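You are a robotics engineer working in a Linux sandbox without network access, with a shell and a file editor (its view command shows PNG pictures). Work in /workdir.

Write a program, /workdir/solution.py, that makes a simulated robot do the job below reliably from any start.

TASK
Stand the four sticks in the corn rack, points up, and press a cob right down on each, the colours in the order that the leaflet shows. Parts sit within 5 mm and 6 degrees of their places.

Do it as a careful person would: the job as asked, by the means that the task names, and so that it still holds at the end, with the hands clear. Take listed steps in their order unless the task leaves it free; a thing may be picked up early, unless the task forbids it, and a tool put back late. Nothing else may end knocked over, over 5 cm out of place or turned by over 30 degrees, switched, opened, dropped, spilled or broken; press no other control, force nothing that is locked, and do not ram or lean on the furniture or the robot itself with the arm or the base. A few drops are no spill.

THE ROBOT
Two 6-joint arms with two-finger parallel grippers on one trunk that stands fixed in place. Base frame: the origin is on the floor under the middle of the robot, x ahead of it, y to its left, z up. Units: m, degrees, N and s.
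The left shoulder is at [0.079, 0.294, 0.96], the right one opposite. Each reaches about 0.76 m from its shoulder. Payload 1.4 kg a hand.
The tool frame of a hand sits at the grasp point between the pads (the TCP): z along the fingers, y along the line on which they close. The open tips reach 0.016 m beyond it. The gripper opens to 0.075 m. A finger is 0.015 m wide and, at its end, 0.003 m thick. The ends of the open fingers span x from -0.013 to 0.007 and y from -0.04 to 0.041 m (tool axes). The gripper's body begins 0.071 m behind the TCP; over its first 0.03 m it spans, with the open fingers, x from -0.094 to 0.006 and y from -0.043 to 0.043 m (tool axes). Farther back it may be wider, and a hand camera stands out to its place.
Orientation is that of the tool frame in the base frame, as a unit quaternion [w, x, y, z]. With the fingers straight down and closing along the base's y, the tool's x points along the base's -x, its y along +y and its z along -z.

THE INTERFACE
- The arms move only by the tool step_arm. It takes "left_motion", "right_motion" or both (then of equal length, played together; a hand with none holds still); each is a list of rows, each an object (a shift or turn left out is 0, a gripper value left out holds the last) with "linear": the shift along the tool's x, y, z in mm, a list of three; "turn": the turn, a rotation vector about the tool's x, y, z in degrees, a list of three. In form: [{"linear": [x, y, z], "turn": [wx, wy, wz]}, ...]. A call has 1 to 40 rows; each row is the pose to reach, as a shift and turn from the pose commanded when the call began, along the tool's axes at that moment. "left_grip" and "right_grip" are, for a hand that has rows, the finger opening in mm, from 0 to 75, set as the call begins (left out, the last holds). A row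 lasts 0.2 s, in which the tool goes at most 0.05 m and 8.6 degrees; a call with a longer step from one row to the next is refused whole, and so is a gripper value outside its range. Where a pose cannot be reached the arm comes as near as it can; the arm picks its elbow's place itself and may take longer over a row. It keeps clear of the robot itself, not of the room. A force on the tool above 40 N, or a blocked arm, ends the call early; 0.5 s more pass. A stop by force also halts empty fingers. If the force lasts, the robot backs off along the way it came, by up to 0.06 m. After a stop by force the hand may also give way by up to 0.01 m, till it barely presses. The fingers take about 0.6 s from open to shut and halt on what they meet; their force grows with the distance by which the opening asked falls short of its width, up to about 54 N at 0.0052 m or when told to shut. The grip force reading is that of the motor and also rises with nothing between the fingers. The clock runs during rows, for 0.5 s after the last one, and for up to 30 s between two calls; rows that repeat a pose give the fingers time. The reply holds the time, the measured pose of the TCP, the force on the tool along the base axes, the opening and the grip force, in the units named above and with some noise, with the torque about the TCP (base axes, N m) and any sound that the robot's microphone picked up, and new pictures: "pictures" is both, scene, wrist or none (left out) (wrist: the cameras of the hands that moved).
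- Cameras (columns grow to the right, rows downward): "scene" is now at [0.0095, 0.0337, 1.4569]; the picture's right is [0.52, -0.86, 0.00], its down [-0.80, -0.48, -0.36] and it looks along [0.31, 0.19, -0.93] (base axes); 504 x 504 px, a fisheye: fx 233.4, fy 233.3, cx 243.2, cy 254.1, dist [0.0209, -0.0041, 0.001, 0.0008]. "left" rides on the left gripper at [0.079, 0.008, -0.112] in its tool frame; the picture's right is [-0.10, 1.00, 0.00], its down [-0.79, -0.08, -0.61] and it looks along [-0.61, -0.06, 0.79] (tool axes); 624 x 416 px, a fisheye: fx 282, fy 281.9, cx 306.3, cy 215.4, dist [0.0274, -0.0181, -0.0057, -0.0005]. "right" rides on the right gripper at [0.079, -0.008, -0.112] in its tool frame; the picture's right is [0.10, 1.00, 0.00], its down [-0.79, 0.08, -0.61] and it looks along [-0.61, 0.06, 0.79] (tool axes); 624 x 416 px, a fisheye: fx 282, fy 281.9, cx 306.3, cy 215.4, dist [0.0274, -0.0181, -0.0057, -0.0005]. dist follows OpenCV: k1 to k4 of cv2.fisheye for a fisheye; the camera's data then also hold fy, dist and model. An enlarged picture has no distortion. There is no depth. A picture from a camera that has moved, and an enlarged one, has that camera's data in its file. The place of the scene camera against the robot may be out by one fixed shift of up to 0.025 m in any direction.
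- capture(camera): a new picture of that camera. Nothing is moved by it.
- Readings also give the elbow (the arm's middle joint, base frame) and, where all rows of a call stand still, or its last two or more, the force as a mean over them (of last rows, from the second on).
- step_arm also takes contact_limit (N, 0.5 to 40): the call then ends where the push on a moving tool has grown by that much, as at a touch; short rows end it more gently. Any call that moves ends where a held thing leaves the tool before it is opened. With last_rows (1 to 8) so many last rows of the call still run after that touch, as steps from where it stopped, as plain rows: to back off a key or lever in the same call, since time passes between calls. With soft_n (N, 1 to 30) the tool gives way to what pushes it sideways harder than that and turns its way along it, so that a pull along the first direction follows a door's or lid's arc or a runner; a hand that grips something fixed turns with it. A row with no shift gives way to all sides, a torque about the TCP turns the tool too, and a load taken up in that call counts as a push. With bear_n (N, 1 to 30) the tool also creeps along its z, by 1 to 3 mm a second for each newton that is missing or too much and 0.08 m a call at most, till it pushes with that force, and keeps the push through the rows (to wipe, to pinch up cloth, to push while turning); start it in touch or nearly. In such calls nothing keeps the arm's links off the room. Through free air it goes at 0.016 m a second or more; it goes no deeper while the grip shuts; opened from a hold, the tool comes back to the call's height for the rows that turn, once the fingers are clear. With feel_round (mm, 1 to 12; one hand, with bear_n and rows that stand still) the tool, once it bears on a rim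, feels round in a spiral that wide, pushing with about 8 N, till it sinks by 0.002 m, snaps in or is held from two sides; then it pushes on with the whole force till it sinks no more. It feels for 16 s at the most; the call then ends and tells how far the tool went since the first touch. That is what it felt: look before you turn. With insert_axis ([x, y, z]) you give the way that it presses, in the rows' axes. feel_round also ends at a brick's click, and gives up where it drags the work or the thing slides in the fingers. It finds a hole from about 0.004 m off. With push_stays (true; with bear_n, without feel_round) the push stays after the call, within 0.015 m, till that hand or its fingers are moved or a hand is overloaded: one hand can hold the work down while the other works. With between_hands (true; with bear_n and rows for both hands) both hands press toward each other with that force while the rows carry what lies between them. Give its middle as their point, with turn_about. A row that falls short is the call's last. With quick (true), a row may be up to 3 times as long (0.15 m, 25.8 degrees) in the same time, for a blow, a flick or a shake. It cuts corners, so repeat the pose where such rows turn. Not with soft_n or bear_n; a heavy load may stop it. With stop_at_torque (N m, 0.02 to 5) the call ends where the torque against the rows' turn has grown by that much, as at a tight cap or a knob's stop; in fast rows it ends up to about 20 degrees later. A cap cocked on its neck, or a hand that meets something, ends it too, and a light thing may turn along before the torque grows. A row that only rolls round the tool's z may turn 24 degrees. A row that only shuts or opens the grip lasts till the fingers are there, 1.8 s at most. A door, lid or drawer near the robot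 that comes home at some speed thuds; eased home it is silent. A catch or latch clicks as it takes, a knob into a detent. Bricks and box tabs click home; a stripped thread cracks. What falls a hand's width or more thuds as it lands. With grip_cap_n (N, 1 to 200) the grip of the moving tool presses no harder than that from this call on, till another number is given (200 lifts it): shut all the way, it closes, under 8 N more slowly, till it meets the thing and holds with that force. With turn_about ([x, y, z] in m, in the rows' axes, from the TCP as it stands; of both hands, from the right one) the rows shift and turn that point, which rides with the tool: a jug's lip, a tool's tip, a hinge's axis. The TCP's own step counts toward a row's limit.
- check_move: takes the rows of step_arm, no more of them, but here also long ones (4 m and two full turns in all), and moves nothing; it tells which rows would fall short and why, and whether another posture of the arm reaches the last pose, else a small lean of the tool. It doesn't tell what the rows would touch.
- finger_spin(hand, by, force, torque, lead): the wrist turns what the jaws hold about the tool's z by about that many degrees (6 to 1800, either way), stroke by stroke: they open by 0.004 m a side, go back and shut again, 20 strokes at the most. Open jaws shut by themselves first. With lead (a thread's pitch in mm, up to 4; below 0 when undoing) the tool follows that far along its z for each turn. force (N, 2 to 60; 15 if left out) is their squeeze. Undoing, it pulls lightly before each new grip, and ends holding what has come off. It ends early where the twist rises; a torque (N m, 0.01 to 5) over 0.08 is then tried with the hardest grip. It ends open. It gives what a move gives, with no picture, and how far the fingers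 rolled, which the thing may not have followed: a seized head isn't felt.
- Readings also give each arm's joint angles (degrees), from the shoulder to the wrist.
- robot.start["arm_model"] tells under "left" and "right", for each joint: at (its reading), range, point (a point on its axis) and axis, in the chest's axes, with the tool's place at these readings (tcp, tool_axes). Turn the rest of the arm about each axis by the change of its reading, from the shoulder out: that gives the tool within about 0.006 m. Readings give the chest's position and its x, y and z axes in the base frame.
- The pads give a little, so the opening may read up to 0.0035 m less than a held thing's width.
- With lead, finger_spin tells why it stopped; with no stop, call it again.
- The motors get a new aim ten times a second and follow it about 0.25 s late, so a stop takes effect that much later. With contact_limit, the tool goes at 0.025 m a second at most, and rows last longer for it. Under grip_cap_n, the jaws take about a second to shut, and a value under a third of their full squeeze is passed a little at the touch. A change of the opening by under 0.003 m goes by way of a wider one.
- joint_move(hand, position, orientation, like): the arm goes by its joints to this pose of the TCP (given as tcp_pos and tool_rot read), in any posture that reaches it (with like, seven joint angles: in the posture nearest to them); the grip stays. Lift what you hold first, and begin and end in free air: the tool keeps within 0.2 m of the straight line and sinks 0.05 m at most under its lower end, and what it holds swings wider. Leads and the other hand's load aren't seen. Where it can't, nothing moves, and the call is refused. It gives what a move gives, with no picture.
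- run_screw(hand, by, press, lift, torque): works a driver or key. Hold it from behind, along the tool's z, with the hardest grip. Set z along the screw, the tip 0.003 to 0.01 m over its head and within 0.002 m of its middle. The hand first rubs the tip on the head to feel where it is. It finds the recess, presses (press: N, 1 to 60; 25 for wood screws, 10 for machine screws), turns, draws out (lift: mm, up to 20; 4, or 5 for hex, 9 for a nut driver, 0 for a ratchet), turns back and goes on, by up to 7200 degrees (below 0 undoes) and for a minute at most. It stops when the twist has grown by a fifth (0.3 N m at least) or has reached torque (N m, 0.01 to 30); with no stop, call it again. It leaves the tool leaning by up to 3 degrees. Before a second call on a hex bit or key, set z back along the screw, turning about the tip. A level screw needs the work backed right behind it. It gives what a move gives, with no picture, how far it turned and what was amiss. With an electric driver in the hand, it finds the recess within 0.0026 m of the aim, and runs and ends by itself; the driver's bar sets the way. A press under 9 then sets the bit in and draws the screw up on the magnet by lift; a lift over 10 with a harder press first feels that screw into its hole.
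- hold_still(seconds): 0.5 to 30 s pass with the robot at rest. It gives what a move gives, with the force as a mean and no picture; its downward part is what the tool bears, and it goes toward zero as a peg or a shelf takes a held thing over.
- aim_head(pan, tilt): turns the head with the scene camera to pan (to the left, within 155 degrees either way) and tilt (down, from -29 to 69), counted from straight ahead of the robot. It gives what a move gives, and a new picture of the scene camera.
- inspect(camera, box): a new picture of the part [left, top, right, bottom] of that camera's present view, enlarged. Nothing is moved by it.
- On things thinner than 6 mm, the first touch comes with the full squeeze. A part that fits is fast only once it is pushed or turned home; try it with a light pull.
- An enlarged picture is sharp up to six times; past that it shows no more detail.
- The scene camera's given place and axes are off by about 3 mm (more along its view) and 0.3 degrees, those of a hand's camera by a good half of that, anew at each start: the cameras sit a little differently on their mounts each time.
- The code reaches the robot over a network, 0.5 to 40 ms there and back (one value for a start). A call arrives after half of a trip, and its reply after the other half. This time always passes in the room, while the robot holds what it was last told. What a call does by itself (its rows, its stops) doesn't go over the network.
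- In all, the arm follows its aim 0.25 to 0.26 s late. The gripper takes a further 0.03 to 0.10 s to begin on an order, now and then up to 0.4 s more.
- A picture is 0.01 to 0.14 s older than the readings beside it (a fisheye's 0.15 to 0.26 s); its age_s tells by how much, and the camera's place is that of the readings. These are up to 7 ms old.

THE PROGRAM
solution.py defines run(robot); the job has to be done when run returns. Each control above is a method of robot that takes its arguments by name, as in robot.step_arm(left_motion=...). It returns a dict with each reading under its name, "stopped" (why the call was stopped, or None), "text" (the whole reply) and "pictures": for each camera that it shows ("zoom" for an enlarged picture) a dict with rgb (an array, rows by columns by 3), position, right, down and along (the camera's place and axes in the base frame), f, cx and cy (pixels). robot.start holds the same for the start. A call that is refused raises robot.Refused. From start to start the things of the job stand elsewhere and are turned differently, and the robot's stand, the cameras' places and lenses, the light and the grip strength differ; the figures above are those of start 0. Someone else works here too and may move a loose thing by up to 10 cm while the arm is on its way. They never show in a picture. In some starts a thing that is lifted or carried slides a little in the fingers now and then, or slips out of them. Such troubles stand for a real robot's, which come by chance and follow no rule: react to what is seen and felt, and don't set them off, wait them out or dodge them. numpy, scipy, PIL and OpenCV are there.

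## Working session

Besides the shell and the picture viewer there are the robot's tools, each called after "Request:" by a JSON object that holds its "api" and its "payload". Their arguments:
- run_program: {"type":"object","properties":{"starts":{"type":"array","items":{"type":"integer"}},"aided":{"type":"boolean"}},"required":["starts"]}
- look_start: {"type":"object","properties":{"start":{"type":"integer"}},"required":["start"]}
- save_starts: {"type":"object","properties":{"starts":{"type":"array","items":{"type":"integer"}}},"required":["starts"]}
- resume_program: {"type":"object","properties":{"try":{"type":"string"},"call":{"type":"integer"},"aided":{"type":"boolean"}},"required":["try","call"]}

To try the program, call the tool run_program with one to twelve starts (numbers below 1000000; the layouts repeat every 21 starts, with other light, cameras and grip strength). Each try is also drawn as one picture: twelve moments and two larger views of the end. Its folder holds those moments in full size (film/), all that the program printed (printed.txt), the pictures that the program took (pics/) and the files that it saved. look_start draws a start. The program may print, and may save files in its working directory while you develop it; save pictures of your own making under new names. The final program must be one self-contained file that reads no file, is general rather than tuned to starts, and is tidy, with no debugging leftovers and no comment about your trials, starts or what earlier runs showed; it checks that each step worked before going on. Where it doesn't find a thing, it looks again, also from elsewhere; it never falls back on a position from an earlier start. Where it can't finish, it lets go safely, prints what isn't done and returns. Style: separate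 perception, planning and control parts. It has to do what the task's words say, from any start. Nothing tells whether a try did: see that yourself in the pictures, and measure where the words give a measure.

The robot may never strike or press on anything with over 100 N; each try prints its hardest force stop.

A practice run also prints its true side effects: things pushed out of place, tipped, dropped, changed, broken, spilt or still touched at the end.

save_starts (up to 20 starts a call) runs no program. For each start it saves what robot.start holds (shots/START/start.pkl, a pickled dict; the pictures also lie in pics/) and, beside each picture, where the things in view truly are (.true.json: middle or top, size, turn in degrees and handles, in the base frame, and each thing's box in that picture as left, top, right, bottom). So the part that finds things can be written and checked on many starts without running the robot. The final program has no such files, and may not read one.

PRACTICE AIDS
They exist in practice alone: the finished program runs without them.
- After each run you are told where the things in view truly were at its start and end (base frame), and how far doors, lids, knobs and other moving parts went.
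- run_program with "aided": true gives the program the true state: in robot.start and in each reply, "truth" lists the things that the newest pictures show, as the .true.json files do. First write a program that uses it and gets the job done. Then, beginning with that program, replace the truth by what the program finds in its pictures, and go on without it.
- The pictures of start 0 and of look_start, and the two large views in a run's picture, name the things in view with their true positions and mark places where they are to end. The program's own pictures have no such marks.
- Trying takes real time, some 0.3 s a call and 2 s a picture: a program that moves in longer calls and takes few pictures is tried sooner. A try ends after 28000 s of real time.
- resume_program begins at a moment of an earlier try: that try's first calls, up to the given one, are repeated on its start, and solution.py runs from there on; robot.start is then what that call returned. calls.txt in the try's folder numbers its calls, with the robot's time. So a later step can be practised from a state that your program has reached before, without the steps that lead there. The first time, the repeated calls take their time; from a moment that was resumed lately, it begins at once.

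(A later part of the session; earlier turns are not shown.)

```bash
cd /workdir; ls; ls runs | tail -30; wc -l solution.py; cat dev/parts/*.py | diff - solution.py && echo same; ls dev dev/ends
```

```text
__pycache__
dev
pics
runs
shots
solution.py
start0
tab.py
052_start1006
052_start1007
052_start1008
052_start1009
052_start1010
052_start1011
053_start1012
053_start1013
053_start1014
053_start1015
053_start1016
053_start1017
053_start1018
053_start1019
053_start1020
053_start1021
053_start1034
053_start1038
054_start1020
054_start1034
054_start1050
054_start1053
054_start1054
054_start1055
054_start1056
054_start1059
054_start1062
054_start1063
054_start1068
054_start1070
2747 solution.py
same
dev:
base.py
build.sh
c6.py
cal.pkl
cal2.pkl
calfit.py
calfit2.py
calfit3.py
calfit4.py
calfit5.py
casts.pkl
dbg.py
dbg2.py
e1.py
e10.py
e2.py
e3.py
e4.py
e5.py
e6.py
e7.py
e8.py
e9.py
ed1.py
ends
exp1.py
exp2.py
exp3.py
exp4.py
feas.py
inject.py
kin0.py
lastpics.py
layouts.py
ld.py
lib.py
mont.py
ov.py
parts
parts_v1
parts_v2
parts_v3
parts_v4
parts_v5
parts_v6
parts_v7
parts_v8_upright
plot.py
rackfit0.py
rackfit1.py
scn.py
seq.py
st.py
stack.py
t1.py
t2.py
t_a.py
t_b.py
t_b2.py
t_b3.py
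t_cal.py
t_cast.py
t_cmp.py
t_far.py
t_fit.py
t_flick.py
t_foot.py
t_leaf.py
t_lean.py
t_pair.py
t_pick.py
t_plan.py
t_prof.py
t_s.py
t_sb.py
t_spot.py
t_tow.py
t_v.py
t_viv.py
t_w.py
t_w2.py
tab.py
track.py
x10.py
x11.py
x12.py
x13.py
x14.py
x15.py
x16.py
x17.py
x18.py
x5.py
x6.py
x7.py
x8.py
x9.py
x_cobs.py
x_common.py
x_lean.py
x_poke.py
x_poke2.py
x_swing.py

dev/ends:
052.txt
measure.py
```

View /workdir/runs/054_start1068/film.png

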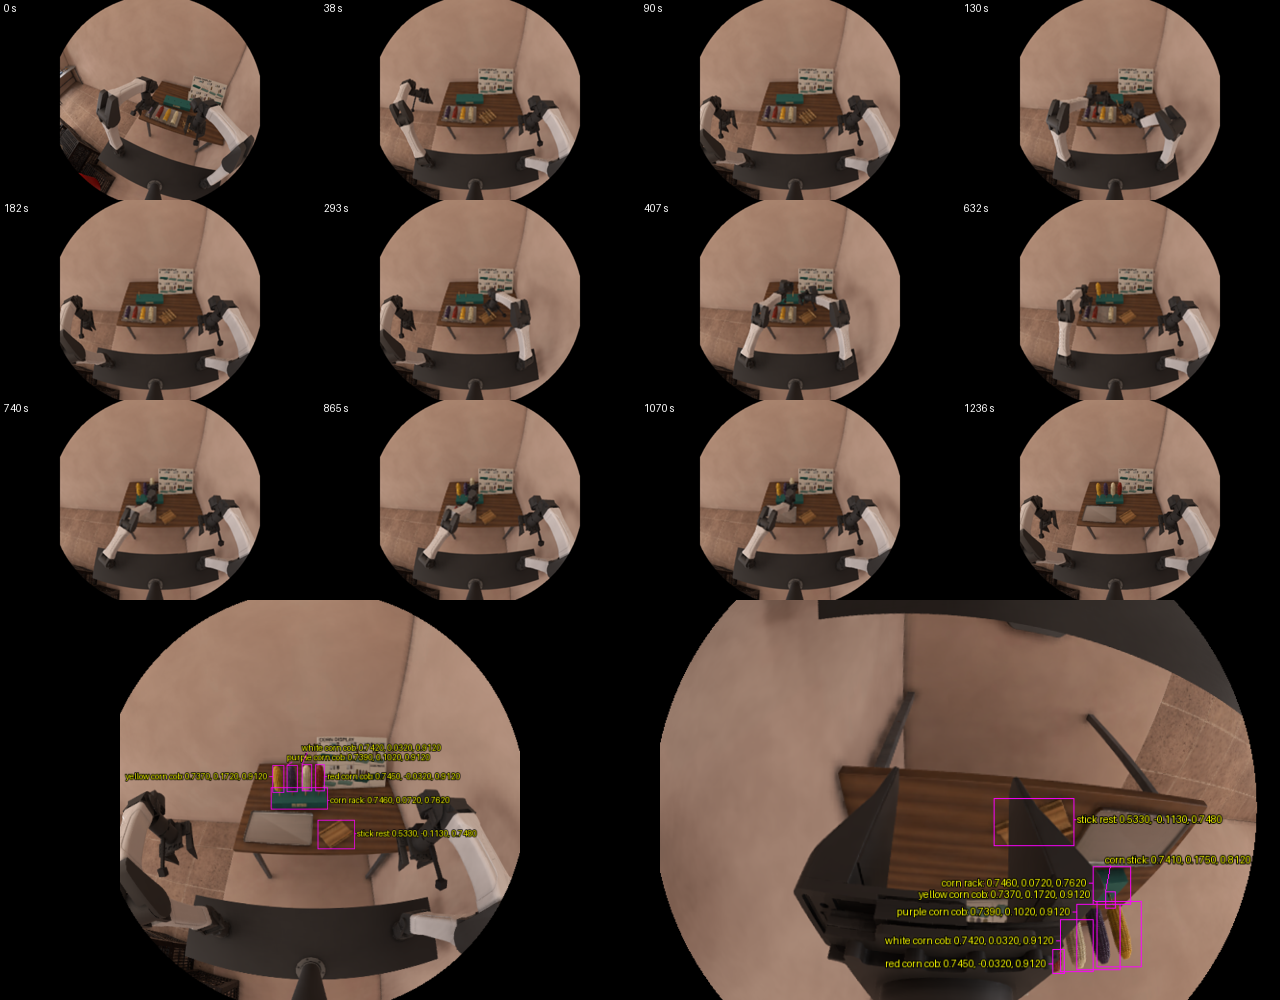

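```bash
cd /workdir; ls runs/054_start1068 runs/054_start1068/film; cat runs/054_start1068/printed.txt; cat dev/ends/measure.py; head -c 3000 dev/ends/052.txt; ls -la dev/parts
```

```text
runs/054_start1068:
calls.txt
film
film.png
pics
printed.txt
solution.py

runs/054_start1068/film:
00_0s.png
01_38s.png
02_90s.png
03_130s.png
04_182s.png
05_293s.png
06_407s.png
07_632s.png
08_740s.png
09_865s.png
10_1070s.png
11_1236s.png
cob 3: the white cob does not go in
import sys, numpy as np
# line: start rack_x rack_y turn, 4 x stick xy, 4 x cob xy (mm)
PIVOT, STICK, COB = 766., 812., 912.
tot = []
for line in open(sys.argv[1]):
    v = np.array(line.split(), float)
    a = np.radians(v[3]); holes = v[1:3] + np.outer([-105, -35, 35, 105], [np.cos(a), np.sin(a)])
    s, c = v[4:12].reshape(4, 2), v[12:20].reshape(4, 2)
    s = s[[np.argmin(np.linalg.norm(s - h, axis=1)) for h in holes]]
    ds, dc = np.linalg.norm(s - holes, axis=1), np.linalg.norm(c - holes, axis=1)
    tilt = np.degrees(np.arctan(np.linalg.norm(c - s, axis=1) / 100))
    foot = np.linalg.norm(s + 0.25 * (c - s) - holes, axis=1)
    tot.append(dc)
    print(int(v[0]), 'stick', ds.round(1), 'cob foot', foot.round(1), 'cob middle', dc.round(1), 'tilt', tilt.round(1))
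tot = np.array(tot); print('cob middles over 5 mm:', (tot > 5).sum(), 'of', tot.size, '; tries with all under:', (tot <= 5).all(1).sum())
1000 700 130 -90 701 233 702 166 698 96 701 25 705 229 706 169 694 97 705 26
1001 591 176 -90 592 283 589 212 593 142 593 72 595 287 586 216 597 145 597 73
1002 599 120 -90 598 223 601 153 597 83 597 13 594 220 605 150 594 79 595 10
1003 638 124 -92 643 230 641 160 635 90 635 20 647 233 644 164 631 94 635 20
1004 700 30 -90 699 136 702 63 698 -4 699 -75 695 140 706 60 694 -1 697 -75
1005 746 72 -88 744 179 743 109 746 36 748 -31 747 183 740 112 742 32 745 -29
1006 700 30 -90 701 137 702 63 698 -7 701 -75 705 140 706 60 695 -11 704 -75
1007 747 92 -92 748 199 746 129 744 56 742 -14 745 202 743 132 740 53 738 -15
1008 700 52 -90 698 159 699 86 702 19 703 -51 695 163 696 82 705 23 706 -50
1009 586 151 -91 589 258 588 187 584 117 583 46 592 262 592 191 581 120 580 45
1010 584 101 -88 581 204 584 138 584 65 589 -3 585 201 587 142 584 61 591 -2
1011 750 80 -90 748 183 748 113 748 46 748 -25 744 180 745 110 745 50 745 -25
total 156
drwxr-xr-x  2 agent agent  4096 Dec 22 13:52 .
drwxr-xr-x 12 agent agent  4096 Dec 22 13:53 ..
-rw-r--r--  1 agent agent  8008 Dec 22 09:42 10_geometry.py
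-rw-r--r--  1 agent agent  3559 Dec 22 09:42 20_things.py
-rw-r--r--  1 agent agent 17705 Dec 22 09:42 30_view.py
-rw-r--r--  1 agent agent 13878 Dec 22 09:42 40_parts.py
-rw-r--r--  1 agent agent  8712 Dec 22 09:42 45_table.py
-rw-r--r--  1 agent agent 13611 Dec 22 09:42 50_room.py
-rw-r--r--  1 agent agent 15987 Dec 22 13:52 55_grips.py
-rw-r--r--  1 agent agent 14191 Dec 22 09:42 60_body.py
-rw-r--r--  1 agent agent 15924 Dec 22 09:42 70_scout.py
-rw-r--r--  1 agent agent 22905 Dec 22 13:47 80_job.py
```

View /workdir/start0/pics/000_scene.png

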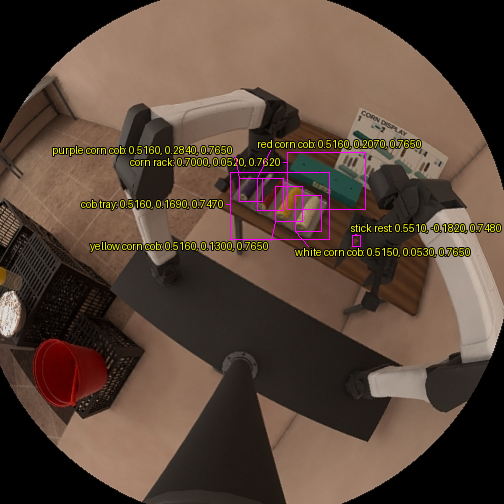

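```bash
cd /workdir; cat dev/parts/20_things.py; cat dev/parts/80_job.py
```

```text
# ======================================================================================
# The things of the job
# ======================================================================================

TABLE_HEIGHT_GUESS = 0.74
CLUTTER_HEIGHT = 0.017      # the tray's rim and the stick rest stay below this

# The rack's frame lies on the table under its middle; x runs along the holes, from left
# to right for someone who faces the label.
RACK_HALF = np.array([0.145, 0.055])
RACK_HEIGHT = 0.045
RACK_CORNERS = np.array([[sx * RACK_HALF[0], sy * RACK_HALF[1], z] for z in (RACK_HEIGHT, 0.0)
                         for sx, sy in ((-1, -1), (1, -1), (1, 1), (-1, 1))])
HOLE_RADIUS = 0.004
RACK_HOLES = np.array([[x, 0.0, RACK_HEIGHT] for x in (-0.105, -0.035, 0.035, 0.105)])
HOLE_NUMBERS = range(len(RACK_HOLES))

# The leaflet's frame lies in the middle of its lower edge; x runs to the right and y up the sheet.
LEAFLET_SIZE = np.array([0.424, 0.3])
LEAFLET_SLOPE = 60 * DEG
LEAFLET_CORNERS = np.array([[-0.5, 0, 0], [0.5, 0, 0], [0.5, 1, 0], [-0.5, 1, 0]]) * np.r_[LEAFLET_SIZE, 0]


@dataclass(frozen=True)
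class Shape:
    """A body of revolution: its radius at some distances from its foot."""
    name: str
    heights: tuple
    radii: tuple
    roughness: float        # how far its outline strays from that
    weight: float           # in N
    seat: float             # height of its foot over the rack's top when it is right down

    @property
    def length(self):
        return self.heights[-1]

    @property
    def radius(self):
        return max(self.radii)

    def radius_at(self, heights):
        return np.interp(heights, self.heights, self.radii)


STICK = Shape("stick", (0, 0.001, 0.118, 0.13), (0.0025, 0.0035, 0.0035, 0.0007), 0.0002, 0.0, -0.038)
COB = Shape("cob", (0, 0.006, 0.1, 0.13, 0.15), (0.017, 0.0215, 0.021, 0.016, 0.006), 0.001, 2.1, 0.052)

# Tints (log of red over green, and of blue over green), and how much they vary.
TINTS = {"wood": (0.26, -0.42, 0.1, 0.12), "white": (0.15, -0.3, 0.08, 0.09), "yellow": (0.35, -1.1, 0.13, 0.3),
         "red": (0.9, -0.35, 0.25, 0.18), "purple": (0.28, 0.2, 0.14, 0.13),
         "paper": (0.15, -0.2, 0.1, 0.1), "table": (0.4, -0.37, 0.08, 0.09)}
TABLE_RGB = np.array([88.0, 56.0, 35.5])        # as a camera with no colour cast shows it
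COB_COLOURS = ("white", "yellow", "red", "purple")


@dataclass(eq=False)
class Part:
    """A stick or a cob. Its frame lies in the middle of its foot, with z toward its point."""
    shape: Shape
    pose: np.ndarray
    colour: str = "wood"
    merit: float = 1.0      # how clearly it was seen

    def at(self, height):
        return self.pose[:3, 3] + np.multiply.outer(height, self.axis)

    @property
    def axis(self):
        return self.pose[:3, 2]

    @property
    def middle(self):
        return self.at(self.shape.length / 2)

    @property
    def lies(self):
        return abs(self.axis[2]) < 0.9

    @property
    def ends(self):
        return self.at(np.array([0, self.shape.length]))

    def __str__(self):
        return name_of(self.colour)


def name_of(colour):
    return "stick" if colour == "wood" else f"{colour} cob"


def shape_of(colour):
    return STICK if colour == "wood" else COB


def part_pose(foot, axis):
    """A part's frame; its x points down if the part lies, and ahead if it stands."""
    axis = unit(np.asarray(axis, float))
    across = unit(np.cross(axis, X if abs(axis[2]) > 0.9 else -Z))
    return pose_of(foot, np.stack([np.cross(across, axis), across, axis], -1))


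# ======================================================================================
# Control: the job
# ======================================================================================

ATTEMPTS = 12               # for each part
SETBACKS = (Trouble, np.linalg.LinAlgError)
RIGHT_DOWN = 0.004          # a part seen higher than this over its place is not right down


@dataclass(frozen=True)
class Entry:
    """How a kind of part is set in."""
    tolerance: float        # of its foot's way into the mouth
    doubt: float            # with which the cameras may tell that way
    pushes: tuple           # in N; it gets the next one till it snaps home


ENTRY = {STICK: Entry(0.0005, 0.0007, (4.0,)), COB: Entry(0.0014, 0.0025, (9.0, 11.0, 13.0))}
POISE = 0.007               # a part is lined up with its foot so high over the mouth


@dataclass
class Aim:
    """What the cameras tell of the way into a hole or on to a stick, by the working arm's readings."""
    mouth: np.ndarray           # the point at which the held part's foot has to enter
    home: np.ndarray            # where its foot has to end
    up: np.ndarray
    doubt: float                # of the foot's place beside the mouth


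def poised(tool, seat, foot, axis):
    """The tool pose, near this one, that holds a part with its foot at a point and along an axis."""
    part = tool @ seat
    return pose_of(foot, swing(part[:3, 2], axis) @ part[:3, :3]) @ inverse(seat)


class Job:
    """Takes the parts, one after the other, from where they lie to their places."""

    def __init__(self, robot):
        self.body = Body(robot)
        self.site = Site(self.body)
        self.origin = None              # the part last picked up, as it lay
        self.pressed = set()            # the places of the cobs that are right down
        self.attempts = Counter()       # by place
        self.setbacks = defaultdict(list)       # by place: the hands and grips that failed to set the part in
        self.rack_home = None           # where the rack stood before it was drawn nearer
        self.tow = None                 # the hole by which, and the shift by which, it has to be drawn nearer

    def left_to_do(self):
        """The places, as shape and number of the hole, that are not done yet."""
        return ([(STICK, number) for number in self.site.empty_holes()]
                + [(COB, number) for number in HOLE_NUMBERS if (COB, number) not in self.pressed])

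    def next_place(self):
        if self.tow and self.tow[0] in self.site.empty_holes():
            return STICK, self.tow[0]
        return next(iter(self.left_to_do()), None)

    def holder(self):
        return next((hand for hand in HANDS if self.body.load[hand]), None)

    def prepare(self):
        """Survey the table; if that fails, begin again with the head turned otherwise. Returns whether it worked."""
        for head_turn in HEAD_TURNS:
            try:
                self.site.survey(head_turn)
                self.review(None)
                return True
            except SETBACKS as trouble:
                print(f"survey: {trouble}")
                self.site = Site(self.body)
        return False

    def work(self):
        """Fill the places in their order, with a look at the result after each; a step that fails is tried again."""
        place, failed = self.next_place(), False
        while place and self.attempts[place] < ATTEMPTS:
            self.attempts[place] += 1
            try:
                if failed:
                    self.recover(place)
                if place == self.next_place():
                    self.supply(*place)
                    self.site.park(*HANDS)
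                    self.review(None)
                place, failed = self.next_place(), False
            except SETBACKS as trouble:
                print(f"{place[0].name} {place[1] + 1}: {trouble}")
                failed = True

    def review(self, unsure):
        """Look at the rack; a cob that is not seen right down has to be done again."""
        offsets = self.site.take_stock(unsure)
        self.pressed = {place for place in self.pressed if place in offsets and offsets[place][2] < RIGHT_DOWN}
        self.tow = self.needed_tow()

    def needed_tow(self):
        """How to draw the rack nearer if a place that is left to do is out of reach, or back again afterwards."""
        site, places = self.site, self.left_to_do()
        room, stretch = site.room(without=list(site.placed.values())), stretches(site.rack)
        needed = [number for _, number in places]
        far = [site.wanted(shape, number) for shape, number in places if stretch[number] > EASY_REACH]
        if any(plan_hold(room, part)[2] < 0.1 for part in far):
            self.rack_home = site.rack if self.rack_home is None else self.rack_home
        elif (self.rack_home is None or not needed or apart(self.rack_home, site.rack) < 0.035
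              or stretches(self.rack_home)[needed].max() > EASY_REACH + 0.02):
            return None
        handles = [number for number in np.flatnonzero(stretch < EASY_REACH) if (COB, number) not in site.placed]
        return plan_tow(room, site.rack, self.rack_home, handles, needed)

    def get_clear(self):
        """Take the hands out of any tight spot, an empty one first, and park them."""
        body = self.body
        for hand in sorted(HANDS, key=lambda hand: body.load[hand] is not None):
            if not body.holds(hand):
                body.load[hand] = None
                body.relax(hand)
                if body.opening(hand) < 0.05:
                    body.grip(hand, body.opening(hand) + 0.015)
            if self.site.room(hand).clearance(hand, body.joints(hand), body.opening(hand), body.load[hand]) < 0.015:
                self.site.draw_back(hand)
        self.site.park(*HANDS)

    def recover(self, place):
        """After a failed step, find out anew where everything is."""
        self.get_clear()
        self.review(None if self.holder() else place)
        self.site.search_table()
        if self.holder() and (self.attempts[place] % 3 == 0 or place != self.next_place()):
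            self.lay_down(self.holder())

    def wind_up(self):
        """Leave the hands empty and clear, and tell what is not done."""
        try:
            self.get_clear()
            if self.holder():
                self.lay_down(self.holder())
        except Trouble as trouble:
            print(trouble)
        for shape, number in self.left_to_do():
            print(f"not done: {shape.name} {number + 1}")

    def supply(self, shape, number):
        """Bring the right part to its place at a hole."""
        site, wanted = self.site, self.site.wanted(shape, number)
        if self.tow and (STICK, self.tow[0]) in site.placed:
            return self.draw_rack(*self.tow)
        if (shape, number) in site.placed:
            return self.press_again(number)
        stick = [site.placed[STICK, number]] if shape is COB else []
        setbacks = self.setbacks[shape, number]
        if self.holder() is None:
            self.fetch(wanted, stick, setbacks, whim=0.4 * (self.attempts[shape, number] // 3))
        hand = self.hand_on(Route(site.room(without=stick), shape, wanted.pose, setbacks))
        try:
            return self.set_in(hand, number, wanted, stick)
        except SETBACKS:
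            if self.body.holds(hand):
                setbacks.append((hand, inverse(self.body.load[hand].seat)))
            raise

    def hand_on(self, route):
        """Pass the held part between the hands for as long as that gives a better hold; returns its holder."""
        for _ in range(4):
            hand = self.holder()
            load = self.body.load[hand]
            direct, onward = (rate(hand, inverse(load.seat)[None]).max() for rate in (route.direct, route.onward))
            if direct + 0.2 > onward:
                return hand
            if onward == -np.inf:
                break
            self.pass_over(hand, route)
        self.lay_down(self.holder())
        raise Trouble(f"the {load.part} needs another grip")

    # ---- picking up and laying down

    def fetch(self, wanted, stick, setbacks, whim):
        site = self.site
        for part in site.find(wanted.colour):
            route = Route(site.room(without=stick + [part]), part.shape, wanted.pose, setbacks)
            if pick := self.home_in(part, route, whim + 0.4 * site.misses(part)):
                return self.pick_up(part, pick)
        raise Trouble(f"the {wanted} is out of reach")

    def home_in(self, part, route, whim):
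        """Bring a hand before a lying part, till its camera finds it as thought; returns the pick, if there is one."""
        site = self.site
        for _ in range(3):
            pick = plan_pick(site.room_round(part), part, route, whim)
            if pick is None:
                return None
            site.park(OTHER[pick.hand])
            self.body.grip(pick.hand, WIDE_OPEN)
            site.go(pick.hand, solve_joints(pick.hand, backed(part.pose @ pick.grip, STAND_OFF)))
            if site.look_again(part, pick.hand) < 0.02:
                return pick
        raise Trouble(f"it is not clear how the {part} lies")

    def close_on(self, hand, part):
        """Shut the fingers; if they don't find the part between them, open them again."""
        self.body.grip(hand, 0.0)
        if not 1.1 * part.shape.radius < self.body.opening(hand) < 2 * part.shape.radius + 0.004:
            self.body.grip(hand, HANDLING[part.shape].opening)
            raise Trouble(f"the {hand} hand missed the {part}")

    def reach(self, hand, tool):
        """Take the open fingers straight to a pose round a part; returns how far they stay from it."""
        body, ahead = self.body, tool[:3, 2]
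        self.site.glide(hand, backed(tool, 0.045))
        body.approach(hand, backed(tool, 0.035), ahead, 0.0015)
        for longest in (0.045, 0.008):
            missing = (tool[:3, 3] - body.pose(hand)[:3, 3]) @ ahead
            if missing > 0.002:
                body.feed(hand, min(missing - 0.0005, longest) * ahead, stride=0.007)
        return apart(tool, body.pose(hand))

    def reach_down(self, part, pick):
        """Take the fingers round a lying part; where they land on something beside it, try with them closer."""
        body, site, hand = self.body, self.site, pick.hand
        for opening in (pick.opening, HANDLING[part.shape].least_opening):
            tool = above_table(part.pose @ pick.grip, opening, site.room_round(part).table)
            body.grip(hand, opening)
            if self.reach(hand, tool) < 0.008:
                return
            site.glide(hand, backed(tool, STAND_OFF))
        raise Trouble(f"something keeps the {hand} hand from the {part}")

    def pick_up(self, part, pick):
        body, site, hand = self.body, self.site, pick.hand
        try:
            self.reach_down(part, pick)
            self.close_on(hand, part)
        except Trouble:
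            site.missed.append(part.middle)
            raise
        site.lying.remove(part)
        self.origin = replace(part)
        body.set_load(hand, Load(part, inverse(body.pose(hand)) @ part.pose))
        site.draw_back(hand)
        self.look_at_load(hand, [hand])

    def lay_down(self, hand):
        body, site, load = self.body, self.site, self.body.load[hand]
        tool = plan_lay_down(site.room(hand), hand, load, self.origin)
        site.go(hand, solve_joints(hand, shifted(tool, HOVER * Z)))
        site.glide(hand, tool, stride=0.008)
        site.lying.append(body.held(hand))
        body.set_load(hand, None)
        body.grip(hand, HANDLING[load.part.shape].opening)
        site.draw_back(hand)
        site.park(hand)

    # ---- held parts

    def fit_load(self, hand, views, others=(), anchors=None):
        """Fit other parts, and a hand's load, to views of which one is that hand's; the load's seat is renewed."""
        self.site.check_move(hand, None)
        load, tool, fits = self.body.load[hand], self.body.pose(hand), []
        seat = pinched(load.seat)

        def credit(fit):
            slid = apart(fit.pose(hand) @ inverse(seat), tool)
            return fit.agreement() + 0.1 * (fit is fits[0]) - 3 * slid

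        for looseness, order in ((1.0, views), (3.0, views[::-1]), (5.0, views)):
            guess = Guess(replace(load.part, pose=tool @ seat), held_doubt(seat, looseness), hand)
            fit = Fit(order, [*others, guess], self.site.hidden, anchors)
            if not fits or Load(load.part, inverse(tool) @ fit.pose(hand)).touches_pads():
                fits.append(fit)
            if fits[-1].agreement() > (0.82 if len(views) > 1 else 0.6):
                break
        fit = max(fits, key=credit)
        if fit.agreement() > 0.6:
            load.seat = inverse(tool) @ fit.pose(hand)
        elif len(views) > 1:
            raise Trouble(f"the {load.part} in the {hand} hand cannot be made out")
        return fit

    def look_at_load(self, hand, cameras):
        ends = self.body.held(hand).ends
        return self.fit_load(hand, [self.body.look(camera, ends, margin=0.25) for camera in cameras])

    def pass_over(self, giver, route):
        body, site, taker = self.body, self.site, OTHER[giver]
        load = body.load[giver]
        part, opening = load.part, HANDLING[load.part.shape].opening
        place = np.array([np.clip(self.origin.middle[0] + 0.04, 0.42, 0.52), 0.0, site.rack[2, 3] + 0.17])
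        q, grip = plan_hand_over(site.room(), giver, load, route, place)
        site.park(taker)
        site.go(giver, q)
        body.grip(taker, WIDE_OPEN)
        site.go(taker, solve_joints(taker, backed(body.held(giver).pose @ grip, STAND_OFF)))
        fit = self.look_at_load(giver, [giver, taker])
        if fit.agreement(taker) < 0.6:
            raise Trouble(f"the {taker} hand does not see the {part}")
        if hand_gaps(part.shape, inverse(load.seat), grip) < 0.003:
            raise Trouble(f"the {part} has slid too far to be passed as planned")
        pose, giving = fit.pose(taker), body.pose(giver)
        body.grip(taker, opening)
        if self.reach(taker, pose @ grip) > 0.007 or apart(giving, body.pose(giver)) > 0.006:
            raise Trouble(f"the hands are in each other's way at the {part}")
        site.check_move(giver, None)
        self.close_on(taker, part)
        body.set_load(giver, None)
        body.set_load(taker, Load(part, inverse(body.pose(taker)) @ pose))
        body.grip(giver, opening)
        site.draw_back(giver)
        self.look_at_load(taker, [taker, giver])

    # ---- setting in

    def take_aim(self, hand, number, stick, cameras, jolted):
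        """Measure the held part against its hole, or against its stick, which leans more once it has been jolted."""
        body, site = self.body, self.site
        part, hole = body.held(hand), site.hole(number)
        sought = np.r_[part.ends, [hole + 0.02 * Z * (1 if stick else -1)]]
        views = [body.look(camera, sought, margin=0.12) for camera in cameras]
        others = [Guess(other, pose_doubt(0.0007, (1.5 if jolted else 0.6) * DEG, -STICK.seat / 2)) for other in stick]
        anchors = {view: marks for view in views if not stick and (marks := find_hole(view, hole))}
        fit = self.fit_load(hand, views, others, anchors)

        def mouth(state=None):
            return apply(fit.part_pose(others[0], state), STICK.length * Z) if stick else hole

        home = apply(fit.part_pose(others[0]), -STICK.seat / 2 * Z) - STICK.seat / 2 * Z if stick else hole
        doubt = fit.doubt_of(lambda state: (fit.part_pose(fit.guesses[-1], state)[:3, 3] - mouth(state))[:2])
        frame = fit.frame(hand)
        return Aim(apply(frame, mouth()), apply(frame, home + part.shape.seat * Z), frame[:3, 2],
                   np.sqrt(np.trace(doubt)))

    def post_watch(self, hand, number, stick, eyes):
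        """Send the other hand to where it sees the hole, or the stick's point, from another side than these eyes."""
        body, site, helper = self.body, self.site, OTHER[hand]
        mouth = site.hole(number) + (STICK.length + STICK.seat if stick else 0.0) * Z
        load = body.load[hand]
        stages = [poised(body.pose(hand), load.seat, mouth + height * Z, Z) for height in (0.03, 0.0, -0.04)]
        balls = [arm_balls(hand, solve_joints(hand, stage), WIDE_OPEN) for stage in stages]
        room = replace(site.room(without=stick), other_arm=tuple(map(np.concatenate, zip(*balls))))
        wanted = mouth + np.outer(np.linspace(-0.08 if stick else 0, load.part.shape.length, 14), Z)
        body.grip(helper, WIDE_OPEN)
        site.go_to_any(helper, watch_postures(room, helper, mouth + np.outer([0.002, 0.012], Z), wanted, eyes))

    def line_up(self, hand, number, stick, failures):
        """Bring the held part's foot just over the mouth, on the line along which the shoulder will lower it."""
        body, load = self.body, self.body.load[hand]
        entry = ENTRY[load.part.shape]
        stray = (failures > 1) * 1.5 * entry.tolerance * heading(np.float64(2.4 * failures))
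        cameras = [hand, OTHER[hand]] + ["scene"] * bool(stick)
        eyes = [apply(body.pose(hand), CAMERA_SEAT[hand])]
        self.post_watch(hand, number, stick, eyes)
        self.site.check_rack()
        for look in range(10):
            aim = self.take_aim(hand, number, stick, cameras, failures > 0)
            part, target = body.held(hand), aim.mouth + stray - 0.0005 * aim.up
            way = shoulder_swing(hand, body.pose(hand), load.seat[:3, 3])
            height = (part.at(0) - target) @ aim.up
            aside = np.linalg.norm(part.at(0) - height * way / (way @ aim.up) - target)
            sure = aim.doubt < entry.doubt * (2.2 if len(eyes) > 2 else 1.0)
            if (look and sure and aside < entry.tolerance * (1 + look / 4) and 0.001 < height < POISE + 0.005
                    and angle_between(part.axis, aim.up) < 2 * DEG):
                return aim
            if look and not sure:
                if "scene" in cameras:
                    eyes.append(apply(body.pose(OTHER[hand]), CAMERA_SEAT[OTHER[hand]]))
                    self.post_watch(hand, number, stick, eyes)
                cameras = [hand, OTHER[hand], "scene"]
            over = target + (POISE + 0.003 * (not sure)) * way / (way @ aim.up)
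            body.approach(hand, poised(body.pose(hand), load.seat, over, aim.up), -aim.up, 0.7 * entry.tolerance,
                          load.seat[:3, 3], rounds=4)
            self.site.check_move(hand, body.reply["stopped"])
        raise Trouble(f"the {load.part} cannot be lined up")

    def enter(self, hand, aim):
        """Lower the part's foot into the mouth; if it lands beside it, lift it again."""
        body, seat, over = self.body, self.body.load[hand].seat, self.body.pose(hand)
        body.dip(hand, seat[:3, 3], (body.held(hand).at(0) - aim.mouth) @ aim.up + 0.003)
        body.feed(hand, -0.012 * aim.up, stride=0.002)
        self.site.check_move(hand, None)
        entered = (aim.mouth - body.held(hand).at(0)) @ aim.up > 0.0075
        if not entered:
            self.site.glide(hand, shifted(over, 0.005 * aim.up), stride=0.01)
        return entered

    def press(self, hand):
        """Push the held part down; returns whether it was heard to snap home."""
        body, load, snaps = self.body, self.body.load[hand], self.body.snaps
        for force in ENTRY[load.part.shape].pushes:
            if body.snaps == snaps:
                body.push(hand, -force * Z, load.seat[:3, 3])
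        return body.snaps > snaps

    def let_go(self, hand):
        shape, self.body.load[hand] = self.body.load[hand].part.shape, None
        self.body.grip(hand, HANDLING[shape].opening)
        self.site.draw_back(hand)

    def set_in(self, hand, number, wanted, stick):
        body, site, load = self.body, self.site, self.body.load[hand]
        tools, _ = best_placing(site.room(without=stick), hand, inverse(load.seat)[None], wanted.shape, wanted.pose)
        site.park(OTHER[hand])
        site.go(hand, solve_joints(hand, shifted(tools[0], HOVER * Z)))
        for failures in range(6):
            aim = self.line_up(hand, number, stick, failures)
            if self.enter(hand, aim):
                break
        else:
            raise Trouble(f"the {wanted} does not go in")
        home = poised(body.pose(hand), load.seat, aim.home, aim.up)
        body.feed(hand, home[:3, 3] - body.pose(hand)[:3, 3])
        snapped = self.press(hand)
        if not snapped and (body.held(hand).at(0) - aim.home) @ aim.up > 0.006:
            site.glide(hand, shifted(home, 0.052 * aim.up), stride=0.008)
            raise Trouble(f"the {wanted} does not go right down")
        site.placed[wanted.shape, number] = wanted
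        if stick and snapped:
            self.pressed.add((COB, number))
        self.let_go(hand)

    # ---- parts that stand in the rack

    def take_hold(self, shape, number):
        """Close a hand on a part that stands in the rack; returns that hand."""
        body, site = self.body, self.site
        if self.holder():
            self.lay_down(self.holder())
        part = site.placed[shape, number]
        hand, tool, score = plan_hold(site.room(without=[part, site.placed[STICK, number]]), part)
        if score <= 0:
            raise Trouble(f"the {part} is out of reach")
        body.grip(hand, WIDE_OPEN)
        site.go(hand, solve_joints(hand, backed(tool, STAND_OFF)))
        fit = site.fit_standing(part, [site.look_at_rack(hand), site.look_at_rack("scene")])
        if fit is None:
            raise Trouble(f"the {part} is not seen in the rack")
        seen = fit.pose(hand)
        body.grip(hand, HANDLING[shape].opening)
        if self.reach(hand, seen @ inverse(part.pose) @ tool) > 0.008:
            raise Trouble(f"something keeps the {hand} hand from the {part}")
        self.close_on(hand, part)
        body.load[hand] = Load(replace(part), inverse(body.pose(hand)) @ seen)
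        return hand

    def press_again(self, number):
        """Press down a cob that is on its stick already."""
        hand = self.take_hold(COB, number)
        self.press(hand)
        self.pressed.add((COB, number))
        self.let_go(hand)

    def draw_rack(self, number, shift):
        """Slide the rack by one of its sticks."""
        body, hand = self.body, self.take_hold(STICK, number)
        goal = body.pose(hand)[:3, 3] + shift
        for _ in range(3):
            missing = goal - body.pose(hand)[:3, 3]
            if np.linalg.norm(missing) > 0.003 and apart(body.read_pose(hand), body.aim[hand]) < LONGEST_LEAD:
                body.feed(hand, missing, stride=0.003)
        self.press(hand)
        self.let_go(hand)


def run(robot):
    job = Job(robot)
    if job.prepare():
        job.work()
    job.wind_up()
```

```bash
cd /workdir; ls -la dev/parts_v8_upright; diff <(cat dev/parts_v7/*.py) <(cat dev/parts_v8_upright/*.py) | head -330; ls -lt runs | head -70 | tail -36
```

```text
total 168
drwxr-xr-x  2 agent agent  4096 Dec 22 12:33 .
drwxr-xr-x 12 agent agent  4096 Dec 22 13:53 ..
-rw-r--r--  1 agent agent  8008 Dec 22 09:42 10_geometry.py
-rw-r--r--  1 agent agent  3559 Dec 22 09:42 20_things.py
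-rw-r--r--  1 agent agent 17705 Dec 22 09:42 30_view.py
-rw-r--r--  1 agent agent 13878 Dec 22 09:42 40_parts.py
-rw-r--r--  1 agent agent  8712 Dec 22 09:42 45_table.py
-rw-r--r--  1 agent agent 13611 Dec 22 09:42 50_room.py
-rw-r--r--  1 agent agent 15519 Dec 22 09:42 55_grips.py
-rw-r--r--  1 agent agent  3650 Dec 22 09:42 58_upright.py
-rw-r--r--  1 agent agent 14538 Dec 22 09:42 60_body.py
-rw-r--r--  1 agent agent 16753 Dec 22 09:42 70_scout.py
-rw-r--r--  1 agent agent 25218 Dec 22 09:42 80_job.py
1448c1448
< def plan_hold(room, part):
---
> def plan_hold(room, part, hands=HANDS):
1451c1451
<     for hand in HANDS:
---
>     for hand in hands:
1668a1669,1737
> # Planning: setting the cobs upright
> # ======================================================================================
> 
> # A stick has play in its square hole, so its cob leans along both of the rack's axes, and the stick's foot slides
> # to the far wall. Swung just over to the other side, the cob rests nearly upright above that foot. While any cob
> # is touched all of them creep outward again, so the swings are brief and are made with both hands at once.
> PLAY = 0.0007               # of a stick in its hole, to each side
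> FULL_LEAN = 0.0053          # leans are given as the shift of a cob's middle along the rack's axes
> HALF_LEAN = 0.003           # with this lean the stick's foot is in the middle of the hole
> SWUNG_LEAN = 0.0035
> SWING_OPENING = 0.056
> 
> 
> @dataclass
> class Swing:
>     """How a hand sets a leaning cob upright: from one tool pose to another."""
>     hand: str
>     cob: Part
>     start: np.ndarray
>     end: np.ndarray
>     score: float
> 
> 
> def leaning(rack, cob, lean):
>     """A cob that has its place in the rack, as it stands with this lean."""
>     rim = cob.at(-COB.seat) + rack[:3, :2] @ (PLAY * np.sign(lean))
>     axis = unit(cob.middle + rack[:3, :2] @ lean - rim)
>     return replace(cob, pose=pose_of(rim + COB.seat * axis, swing(Z, axis) @ cob.pose[:3, :3]))
> 
> 
> def plan_swing(room, rack, cob, lean, hand):
>     """The swing by which one hand sets a cob upright, or None."""
>     others = [part for part in room.parts if np.linalg.norm((part.middle - cob.middle)[:2]) > cob.shape.radius]
>     _, tool, score = plan_hold(replace(room, parts=others), cob, [hand])
>     if score < 0.1:
>         return None
>     grip = inverse(cob.pose) @ tool
>     lean = np.where(np.abs(lean) > 0.004, FULL_LEAN * np.sign(lean), lean)
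>     before = leaning(rack, cob, lean)
>     after = leaning(rack, cob, np.where(np.abs(lean) > HALF_LEAN, -SWUNG_LEAN * np.sign(lean), lean))
>     end = after.pose @ grip
>     return Swing(hand, before, before.pose @ grip, end, score)
> 
> 
> def plan_swings(room, rack, cobs, leans, worth):
>     """A swing for the cob that leans most, if it is within reach, and one for another cob that leans enough."""
>     sizes = np.linalg.norm(leans, axis=1)
>     worst, plans = sizes.argmax(), [[]]
>     for hand in HANDS:
>         if first := plan_swing(room, rack, cobs[worst], leans[worst], hand):
>             shared = replace(room, other_arm=arm_balls(hand, solve_joints(hand, first.start), WIDE_OPEN))
>             partners = [worst + int(SIGN[hand]) * step for step in (2, 3)]
>             seconds = [plan_swing(shared, rack, cobs[number], leans[number], OTHER[hand])
>                        for number in partners if number in HOLE_NUMBERS and sizes[number] > worth]
>             plans.append([first, *filter(None, seconds)][:2])
>     return max(plans, key=lambda plan: len(plan) + sum(step.score for step in plan))
> 
> 
> def side_postures(room, hand, rack):
>     """Postures from which a hand's camera sees all cobs, at about half a right angle to their row."""
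>     azimuth, elevation, distance, ahead = combinations(np.arange(10, 61, 5) * DEG, np.arange(15, 46, 6) * DEG,
>                                                        (0.36, 0.42, 0.48), np.array([13, 18]) * DEG)
>     facing = np.arctan2(rack[1, 1], rack[0, 1]) - SIGN[hand] * azimuth
>     q = solve_joints(hand, viewpoint(hand, apply(rack, 0.12 * Z), distance, facing, elevation, ahead))
>     q = q[np.argsort(np.abs(azimuth - 45 * DEG) + 0.3 * elevation + np.abs(distance - 0.42) - 0.1 * ahead)]
>     return unlike(q[(joint_room(q) > 5 * DEG) & (room.clearance(hand, q, WIDE_OPEN) > 0.04)])
> 
> 
> # ======================================================================================
1848,1849c1917,1918
<     def approach(self, hand, pose, direction, tolerance, point=np.zeros(3), rounds=3):
<         """Bring a point of the tool's frame exactly to where it is at a pose, ready to go on in a direction.
---
>     def approach(self, hand, pose, onward, tolerance, point=np.zeros(3), rounds=3, twist_tolerance=0.8 * DEG):
>         """Bring a point of the tool's frame exactly to where it is at a pose, ready to go on to another close by.
1854,1855c1923,1924
<         onward = solve_joints(hand, shifted(pose, 0.01 * direction)) - solve_joints(hand, pose)
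<         way = np.where(onward + 0.1 * DEG * self.way[hand] < 0, -1.0, 1.0)
---
>         turns = solve_joints(hand, onward) - solve_joints(hand, pose)
>         way = np.where(turns + 0.1 * DEG * self.way[hand] < 0, -1.0, 1.0)
1861c1930
<             excess = np.linalg.norm([miss - sag, sag, twist], axis=1) / [tolerance, SHOULDER_JERK, 0.8 * DEG]
---
>             excess = np.linalg.norm([miss - sag, sag, twist], axis=1) / [tolerance, SHOULDER_JERK, twist_tolerance]
1866c1935
<                 gains = np.linalg.norm([miss - sag, sag, twist], axis=1) / [0.0012, 0.005, DEG]
---
>                 gains = np.linalg.norm([miss - sag, sag, twist], axis=1) / [0.0012, 0.005, 1.25 * twist_tolerance]
1874c1943
<             start = shifted(aim @ run_up, -0.004 * direction)
---
>             start = shifted(aim @ run_up, 0.4 * (pose - onward)[:3, 3])
1916,1917c1985,1994
<             order = {f"{hand}_grip": 1000 * opening, **self.motion(hand, [self.aim[hand]])}
<             self.reply = self.call("step_arm", **order)
---
>             self.move_hands({hand: [self.aim[hand]]}, opening)
> 
>     def move_hands(self, aims, opening):
>         """Set the opening of one hand or of both, as each begins to go through its poses."""
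>         order = {}
>         for hand in aims:
>             order.update({f"{hand}_grip": 1000 * opening, **self.motion(hand, aims[hand])})
>         self.reply = self.call("step_arm", **order)
>         for hand in aims:
>             self.aim[hand] = aims[hand][-1]
1993a2071,2073
>     def cobs(self):
>         return [self.placed[COB, number] for number in HOLE_NUMBERS]
> 
2140c2220
<     def fit_standing(self, part, looks):
---
>     def fit_standing(self, part, looks, doubt=None):
2142,2143c2222,2223
<         fit = Fit([view for view, _ in looks], [Guess(part, standing_doubt(part.shape))], self.hidden,
<                   {view: marks for view, marks in looks if marks})
---
>         guess = Guess(part, standing_doubt(part.shape) if doubt is None else doubt)
>         fit = Fit([view for view, _ in looks], [guess], self.hidden, {view: marks for view, marks in looks if marks})
2187a2268,2279
>     def leans(self):
>         """How far the middle of each cob is off its place, along the rack's axes, as seen from three sides."""
>         hands = [hand for hand in HANDS if self.go_to_any(hand, side_postures(self.room(hand), hand, self.rack))]
>         looks = [self.look_at_rack(camera) for camera in hands + ["scene"]]
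>         shifts = []
>         for cob in self.cobs():
>             fit = self.fit_standing(cob, looks, pose_doubt(0.0003, 2 * DEG, STICK.seat / 2 - COB.seat))
>             if fit is None:
>                 raise Trouble(f"the {cob} is not seen in the rack")
>             shifts.append(replace(cob, pose=fit.pose()).middle - cob.middle)
>         return shifts @ self.rack[:3, :2]
> 
2280a2373,2374
> UPRIGHT = 0.0044            # a cob whose middle is seen nearer than this to its place leans little enough
> SWINGS = 14
2481c2575
<         body.approach(hand, backed(tool, 0.035), ahead, 0.0015)
---
>         body.approach(hand, backed(tool, 0.035), backed(tool, 0.025), 0.0015)
2639,2640c2733,2734
<             body.approach(hand, poised(body.pose(hand), load.seat, over, aim.up), -aim.up, 0.7 * entry.tolerance,
<                           load.seat[:3, 3], rounds=4)
---
>             tool = poised(body.pose(hand), load.seat, over, aim.up)
>             body.approach(hand, tool, shifted(tool, -0.01 * aim.up), 0.7 * entry.tolerance, load.seat[:3, 3], rounds=4)
2730a2825,2871
>     # ---- setting the cobs upright
> 
>     def straighten(self):
>         """Swing the cobs that lean too far, till none does."""
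>         site = self.site
>         for _ in range(SWINGS):
>             try:
>                 self.leans = site.leans()
>                 if np.linalg.norm(self.leans, axis=1).max() < UPRIGHT:
>                     break
>                 swings = plan_swings(site.room(), site.rack, site.cobs(), self.leans, 0.85 * UPRIGHT)
>                 if not swings:
>                     break
>                 self.swing_cobs(swings)
>             except SETBACKS as trouble:
>                 print(f"setting the cobs upright: {trouble}")
>                 self.get_clear()
> 
>     def straddle(self, step):
>         """Take the open fingers round a leaning cob without touching it, ready for its swing."""
>         body, hand = self.body, step.hand
>         guess = Guess(step.cob, pose_doubt(0.0002, 0.1 * DEG, 0.0))
>         for look in range(2):
>             fit = Fit([body.look(hand, step.cob.ends, margin=0.15)], [guess], self.site.hidden)
>             if fit.agreement() < 0.6:
>                 raise Trouble(f"the {hand} hand does not see the {step.cob}")
>             start, halfway = fit.frame(hand) @ between(step.start, step.end, [0.0, 0.5])
>             if look == 0:
>                 self.site.glide(hand, start)
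>             body.approach(hand, start, halfway, 0.0005, rounds=2 + 2 * look, twist_tolerance=0.3 * DEG)
> 
>     def swing_cobs(self, swings):
>         """Pinch one or two cobs lightly, bearing down a little, swing them and let go at once."""
>         body, site, aims = self.body, self.site, {}
>         site.park(*set(HANDS) - {step.hand for step in swings})
>         for step in swings:
>             body.grip(step.hand, SWING_OPENING)
>             site.go(step.hand, solve_joints(step.hand, backed(step.start, STAND_OFF)))
>         for step in swings:
>             self.straddle(step)
>             moves = nudge(np.outer([0, 0, 0, 0.55, 1], difference(step.start, step.end)))
>             aims[step.hand] = shifted(body.aim[step.hand] @ moves, np.outer([1, 2, 1, 2, 2], -0.0004 * Z))
>         body.move_hands(aims, 2 * COB.radius - 0.001)
>         body.move_hands({hand: [body.aim[hand]] for hand in aims}, SWING_OPENING)
>         for hand in aims:
>             site.glide(hand, backed(body.pose(hand), STAND_OFF))
> 
2735a2877,2878
>     if not job.left_to_do():
>         job.straighten()
drwxr-xr-x 2 agent agent  4096 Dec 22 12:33 033_start123
drwxr-xr-x 2 agent agent  4096 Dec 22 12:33 032_start105
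drwxr-xr-x 2 agent agent  4096 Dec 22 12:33 024_start7
drwxr-xr-x 2 agent agent  4096 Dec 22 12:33 032_start107
drwxr-xr-x 2 agent agent 12288 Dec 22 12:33 032_start117
drwxr-xr-x 2 agent agent 12288 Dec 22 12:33 017_start7
drwxr-xr-x 2 agent agent  4096 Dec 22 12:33 032_start111
drwxr-xr-x 2 agent agent 12288 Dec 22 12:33 032_start108
drwxr-xr-x 2 agent agent  4096 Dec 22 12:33 032_start115
drwxr-xr-x 2 agent agent 12288 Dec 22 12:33 032_start114
drwxr-xr-x 3 agent agent  4096 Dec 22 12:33 032_start110
drwxr-xr-x 2 agent agent  4096 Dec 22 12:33 032_start116
drwxr-xr-x 2 agent agent  4096 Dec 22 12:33 033_start125
drwxr-xr-x 2 agent agent  4096 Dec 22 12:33 028_start7
drwxr-xr-x 2 agent agent  4096 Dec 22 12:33 034_start138
drwxr-xr-x 2 agent agent  4096 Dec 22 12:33 034_start110
drwxr-xr-x 2 agent agent  4096 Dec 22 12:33 034_start135
drwxr-xr-x 2 agent agent  4096 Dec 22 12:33 034_start131
drwxr-xr-x 2 agent agent  4096 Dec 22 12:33 034_start123
drwxr-xr-x 2 agent agent  4096 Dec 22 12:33 034_start126
drwxr-xr-x 2 agent agent  4096 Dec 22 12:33 034_start136
drwxr-xr-x 2 agent agent  4096 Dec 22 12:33 034_start132
drwxr-xr-x 2 agent agent  4096 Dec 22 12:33 052_start1001
drwxr-xr-x 2 agent agent  4096 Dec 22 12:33 052_start1011
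drwxr-xr-x 2 agent agent  4096 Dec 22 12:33 052_start1003
drwxr-xr-x 2 agent agent  4096 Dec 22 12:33 052_start1004
drwxr-xr-x 2 agent agent  4096 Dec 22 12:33 052_start1009
drwxr-xr-x 2 agent agent  4096 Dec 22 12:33 052_start1000
drwxr-xr-x 2 agent agent  4096 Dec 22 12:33 052_start1002
drwxr-xr-x 2 agent agent  4096 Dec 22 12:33 052_start1010
drwxr-xr-x 2 agent agent  4096 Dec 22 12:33 052_start1006
drwxr-xr-x 2 agent agent  4096 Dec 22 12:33 052_start1007
drwxr-xr-x 2 agent agent  4096 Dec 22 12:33 052_start1008
drwxr-xr-x 2 agent agent  4096 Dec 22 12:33 052_start1005
drwxr-xr-x 2 agent agent  4096 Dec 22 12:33 034_start128
drwxr-xr-x 2 agent agent  4096 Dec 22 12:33 034_start127
```

```bash
cd /workdir; cat dev/seq.py; head -5 runs/054_start1068/calls.txt | cut -c1-400; wc -l runs/054_start1068/calls.txt; ls runs/054_start1068/pics | wc -l; ls runs/054_start1068/pics | tail -8; for r in runs/054_*; do echo $r $(tail -1 $r/calls.txt | cut -c1-60); done
```

```text
import sys, json, glob, numpy as np
sys.path.insert(0, '/workdir'); from solution import *
np.set_printoptions(precision=0, suppress=True, linewidth=200)
def mount(h):
    s = SIGN[h]; return camera_pose(dict(position=[.079, .008*s, -.112], right=[-.1*s, 1, 0], down=[-.79, -.08*s, -.61], along=[-.61, -.06*s, .79]))
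def seq(run):
    key = lambda f: int(f.split('/')[-1].split('_')[0])
    fs = sorted(glob.glob('/workdir/runs/%s/pics/*zoom.json' % run), key=key)
    calls = [l.split() for l in open('/workdir/runs/%s/calls.txt' % run) if 'inspect' in l]
    for f, c in zip(fs, calls):
        p = camera_pose(json.load(open(f)))
        if p[2, 3] > 1.4 and p[0, 3] < .1: yield key(f), int(c[0]), float(c[1]), 'scene', None, None; continue
        o = [(joint_room(solve_joints(h, p @ inverse(mount(h)))) - .3*abs(solve_joints(h, p @ inverse(mount(h)))[4]), h) for h in HANDS]
        h = max(o)[1]; t = p @ inverse(mount(h)); yield key(f), int(c[0]), float(c[1]), h, t, solve_joints(h, t)
if __name__ == '__main__':
    last = {}
    for k, c, t, h, T, q in seq(sys.argv[1]):
        if float(sys.argv[2]) < t < float(sys.argv[3]) and T is not None:
            if h not in last or apart(last[h], T) > 0.012:
                print(k, 'call', c, '%.0fs' % t, h[0], T[:3, 3] * 1000, 'pitch %.0f' % (np.arcsin(-T[2, 2]) / DEG), 'bend %.0f' % ((q[2] - ELBOW_STRAIGHT) / DEG), q / DEG); last[h] = T
1 0.0 s check_move
2 0.1 s check_move
3 2.4 s step_arm
4 2.5 s check_move
5 2.5 s check_move
1267 runs/054_start1068/calls.txt
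602
987_zoom.json
987_zoom.png
989_zoom.json
989_zoom.png
991_zoom.json
991_zoom.png
992_zoom.json
992_zoom.png
runs/054_start1020 1084 1093.5 s step_arm
runs/054_start1034 952 991.0 s step_arm
runs/054_start1050 870 869.3 s step_arm
runs/054_start1053 939 930.1 s step_arm
runs/054_start1054 891 913.4 s step_arm
runs/054_start1055 1234 1262.0 s step_arm
runs/054_start1056 1055 1084.2 s step_arm
runs/054_start1059 1027 1010.0 s step_arm
runs/054_start1062 939 978.5 s step_arm
runs/054_start1063 813 824.9 s step_arm
runs/054_start1068 1267 1235.8 s step_arm
runs/054_start1070 905 905.5 s step_arm
```

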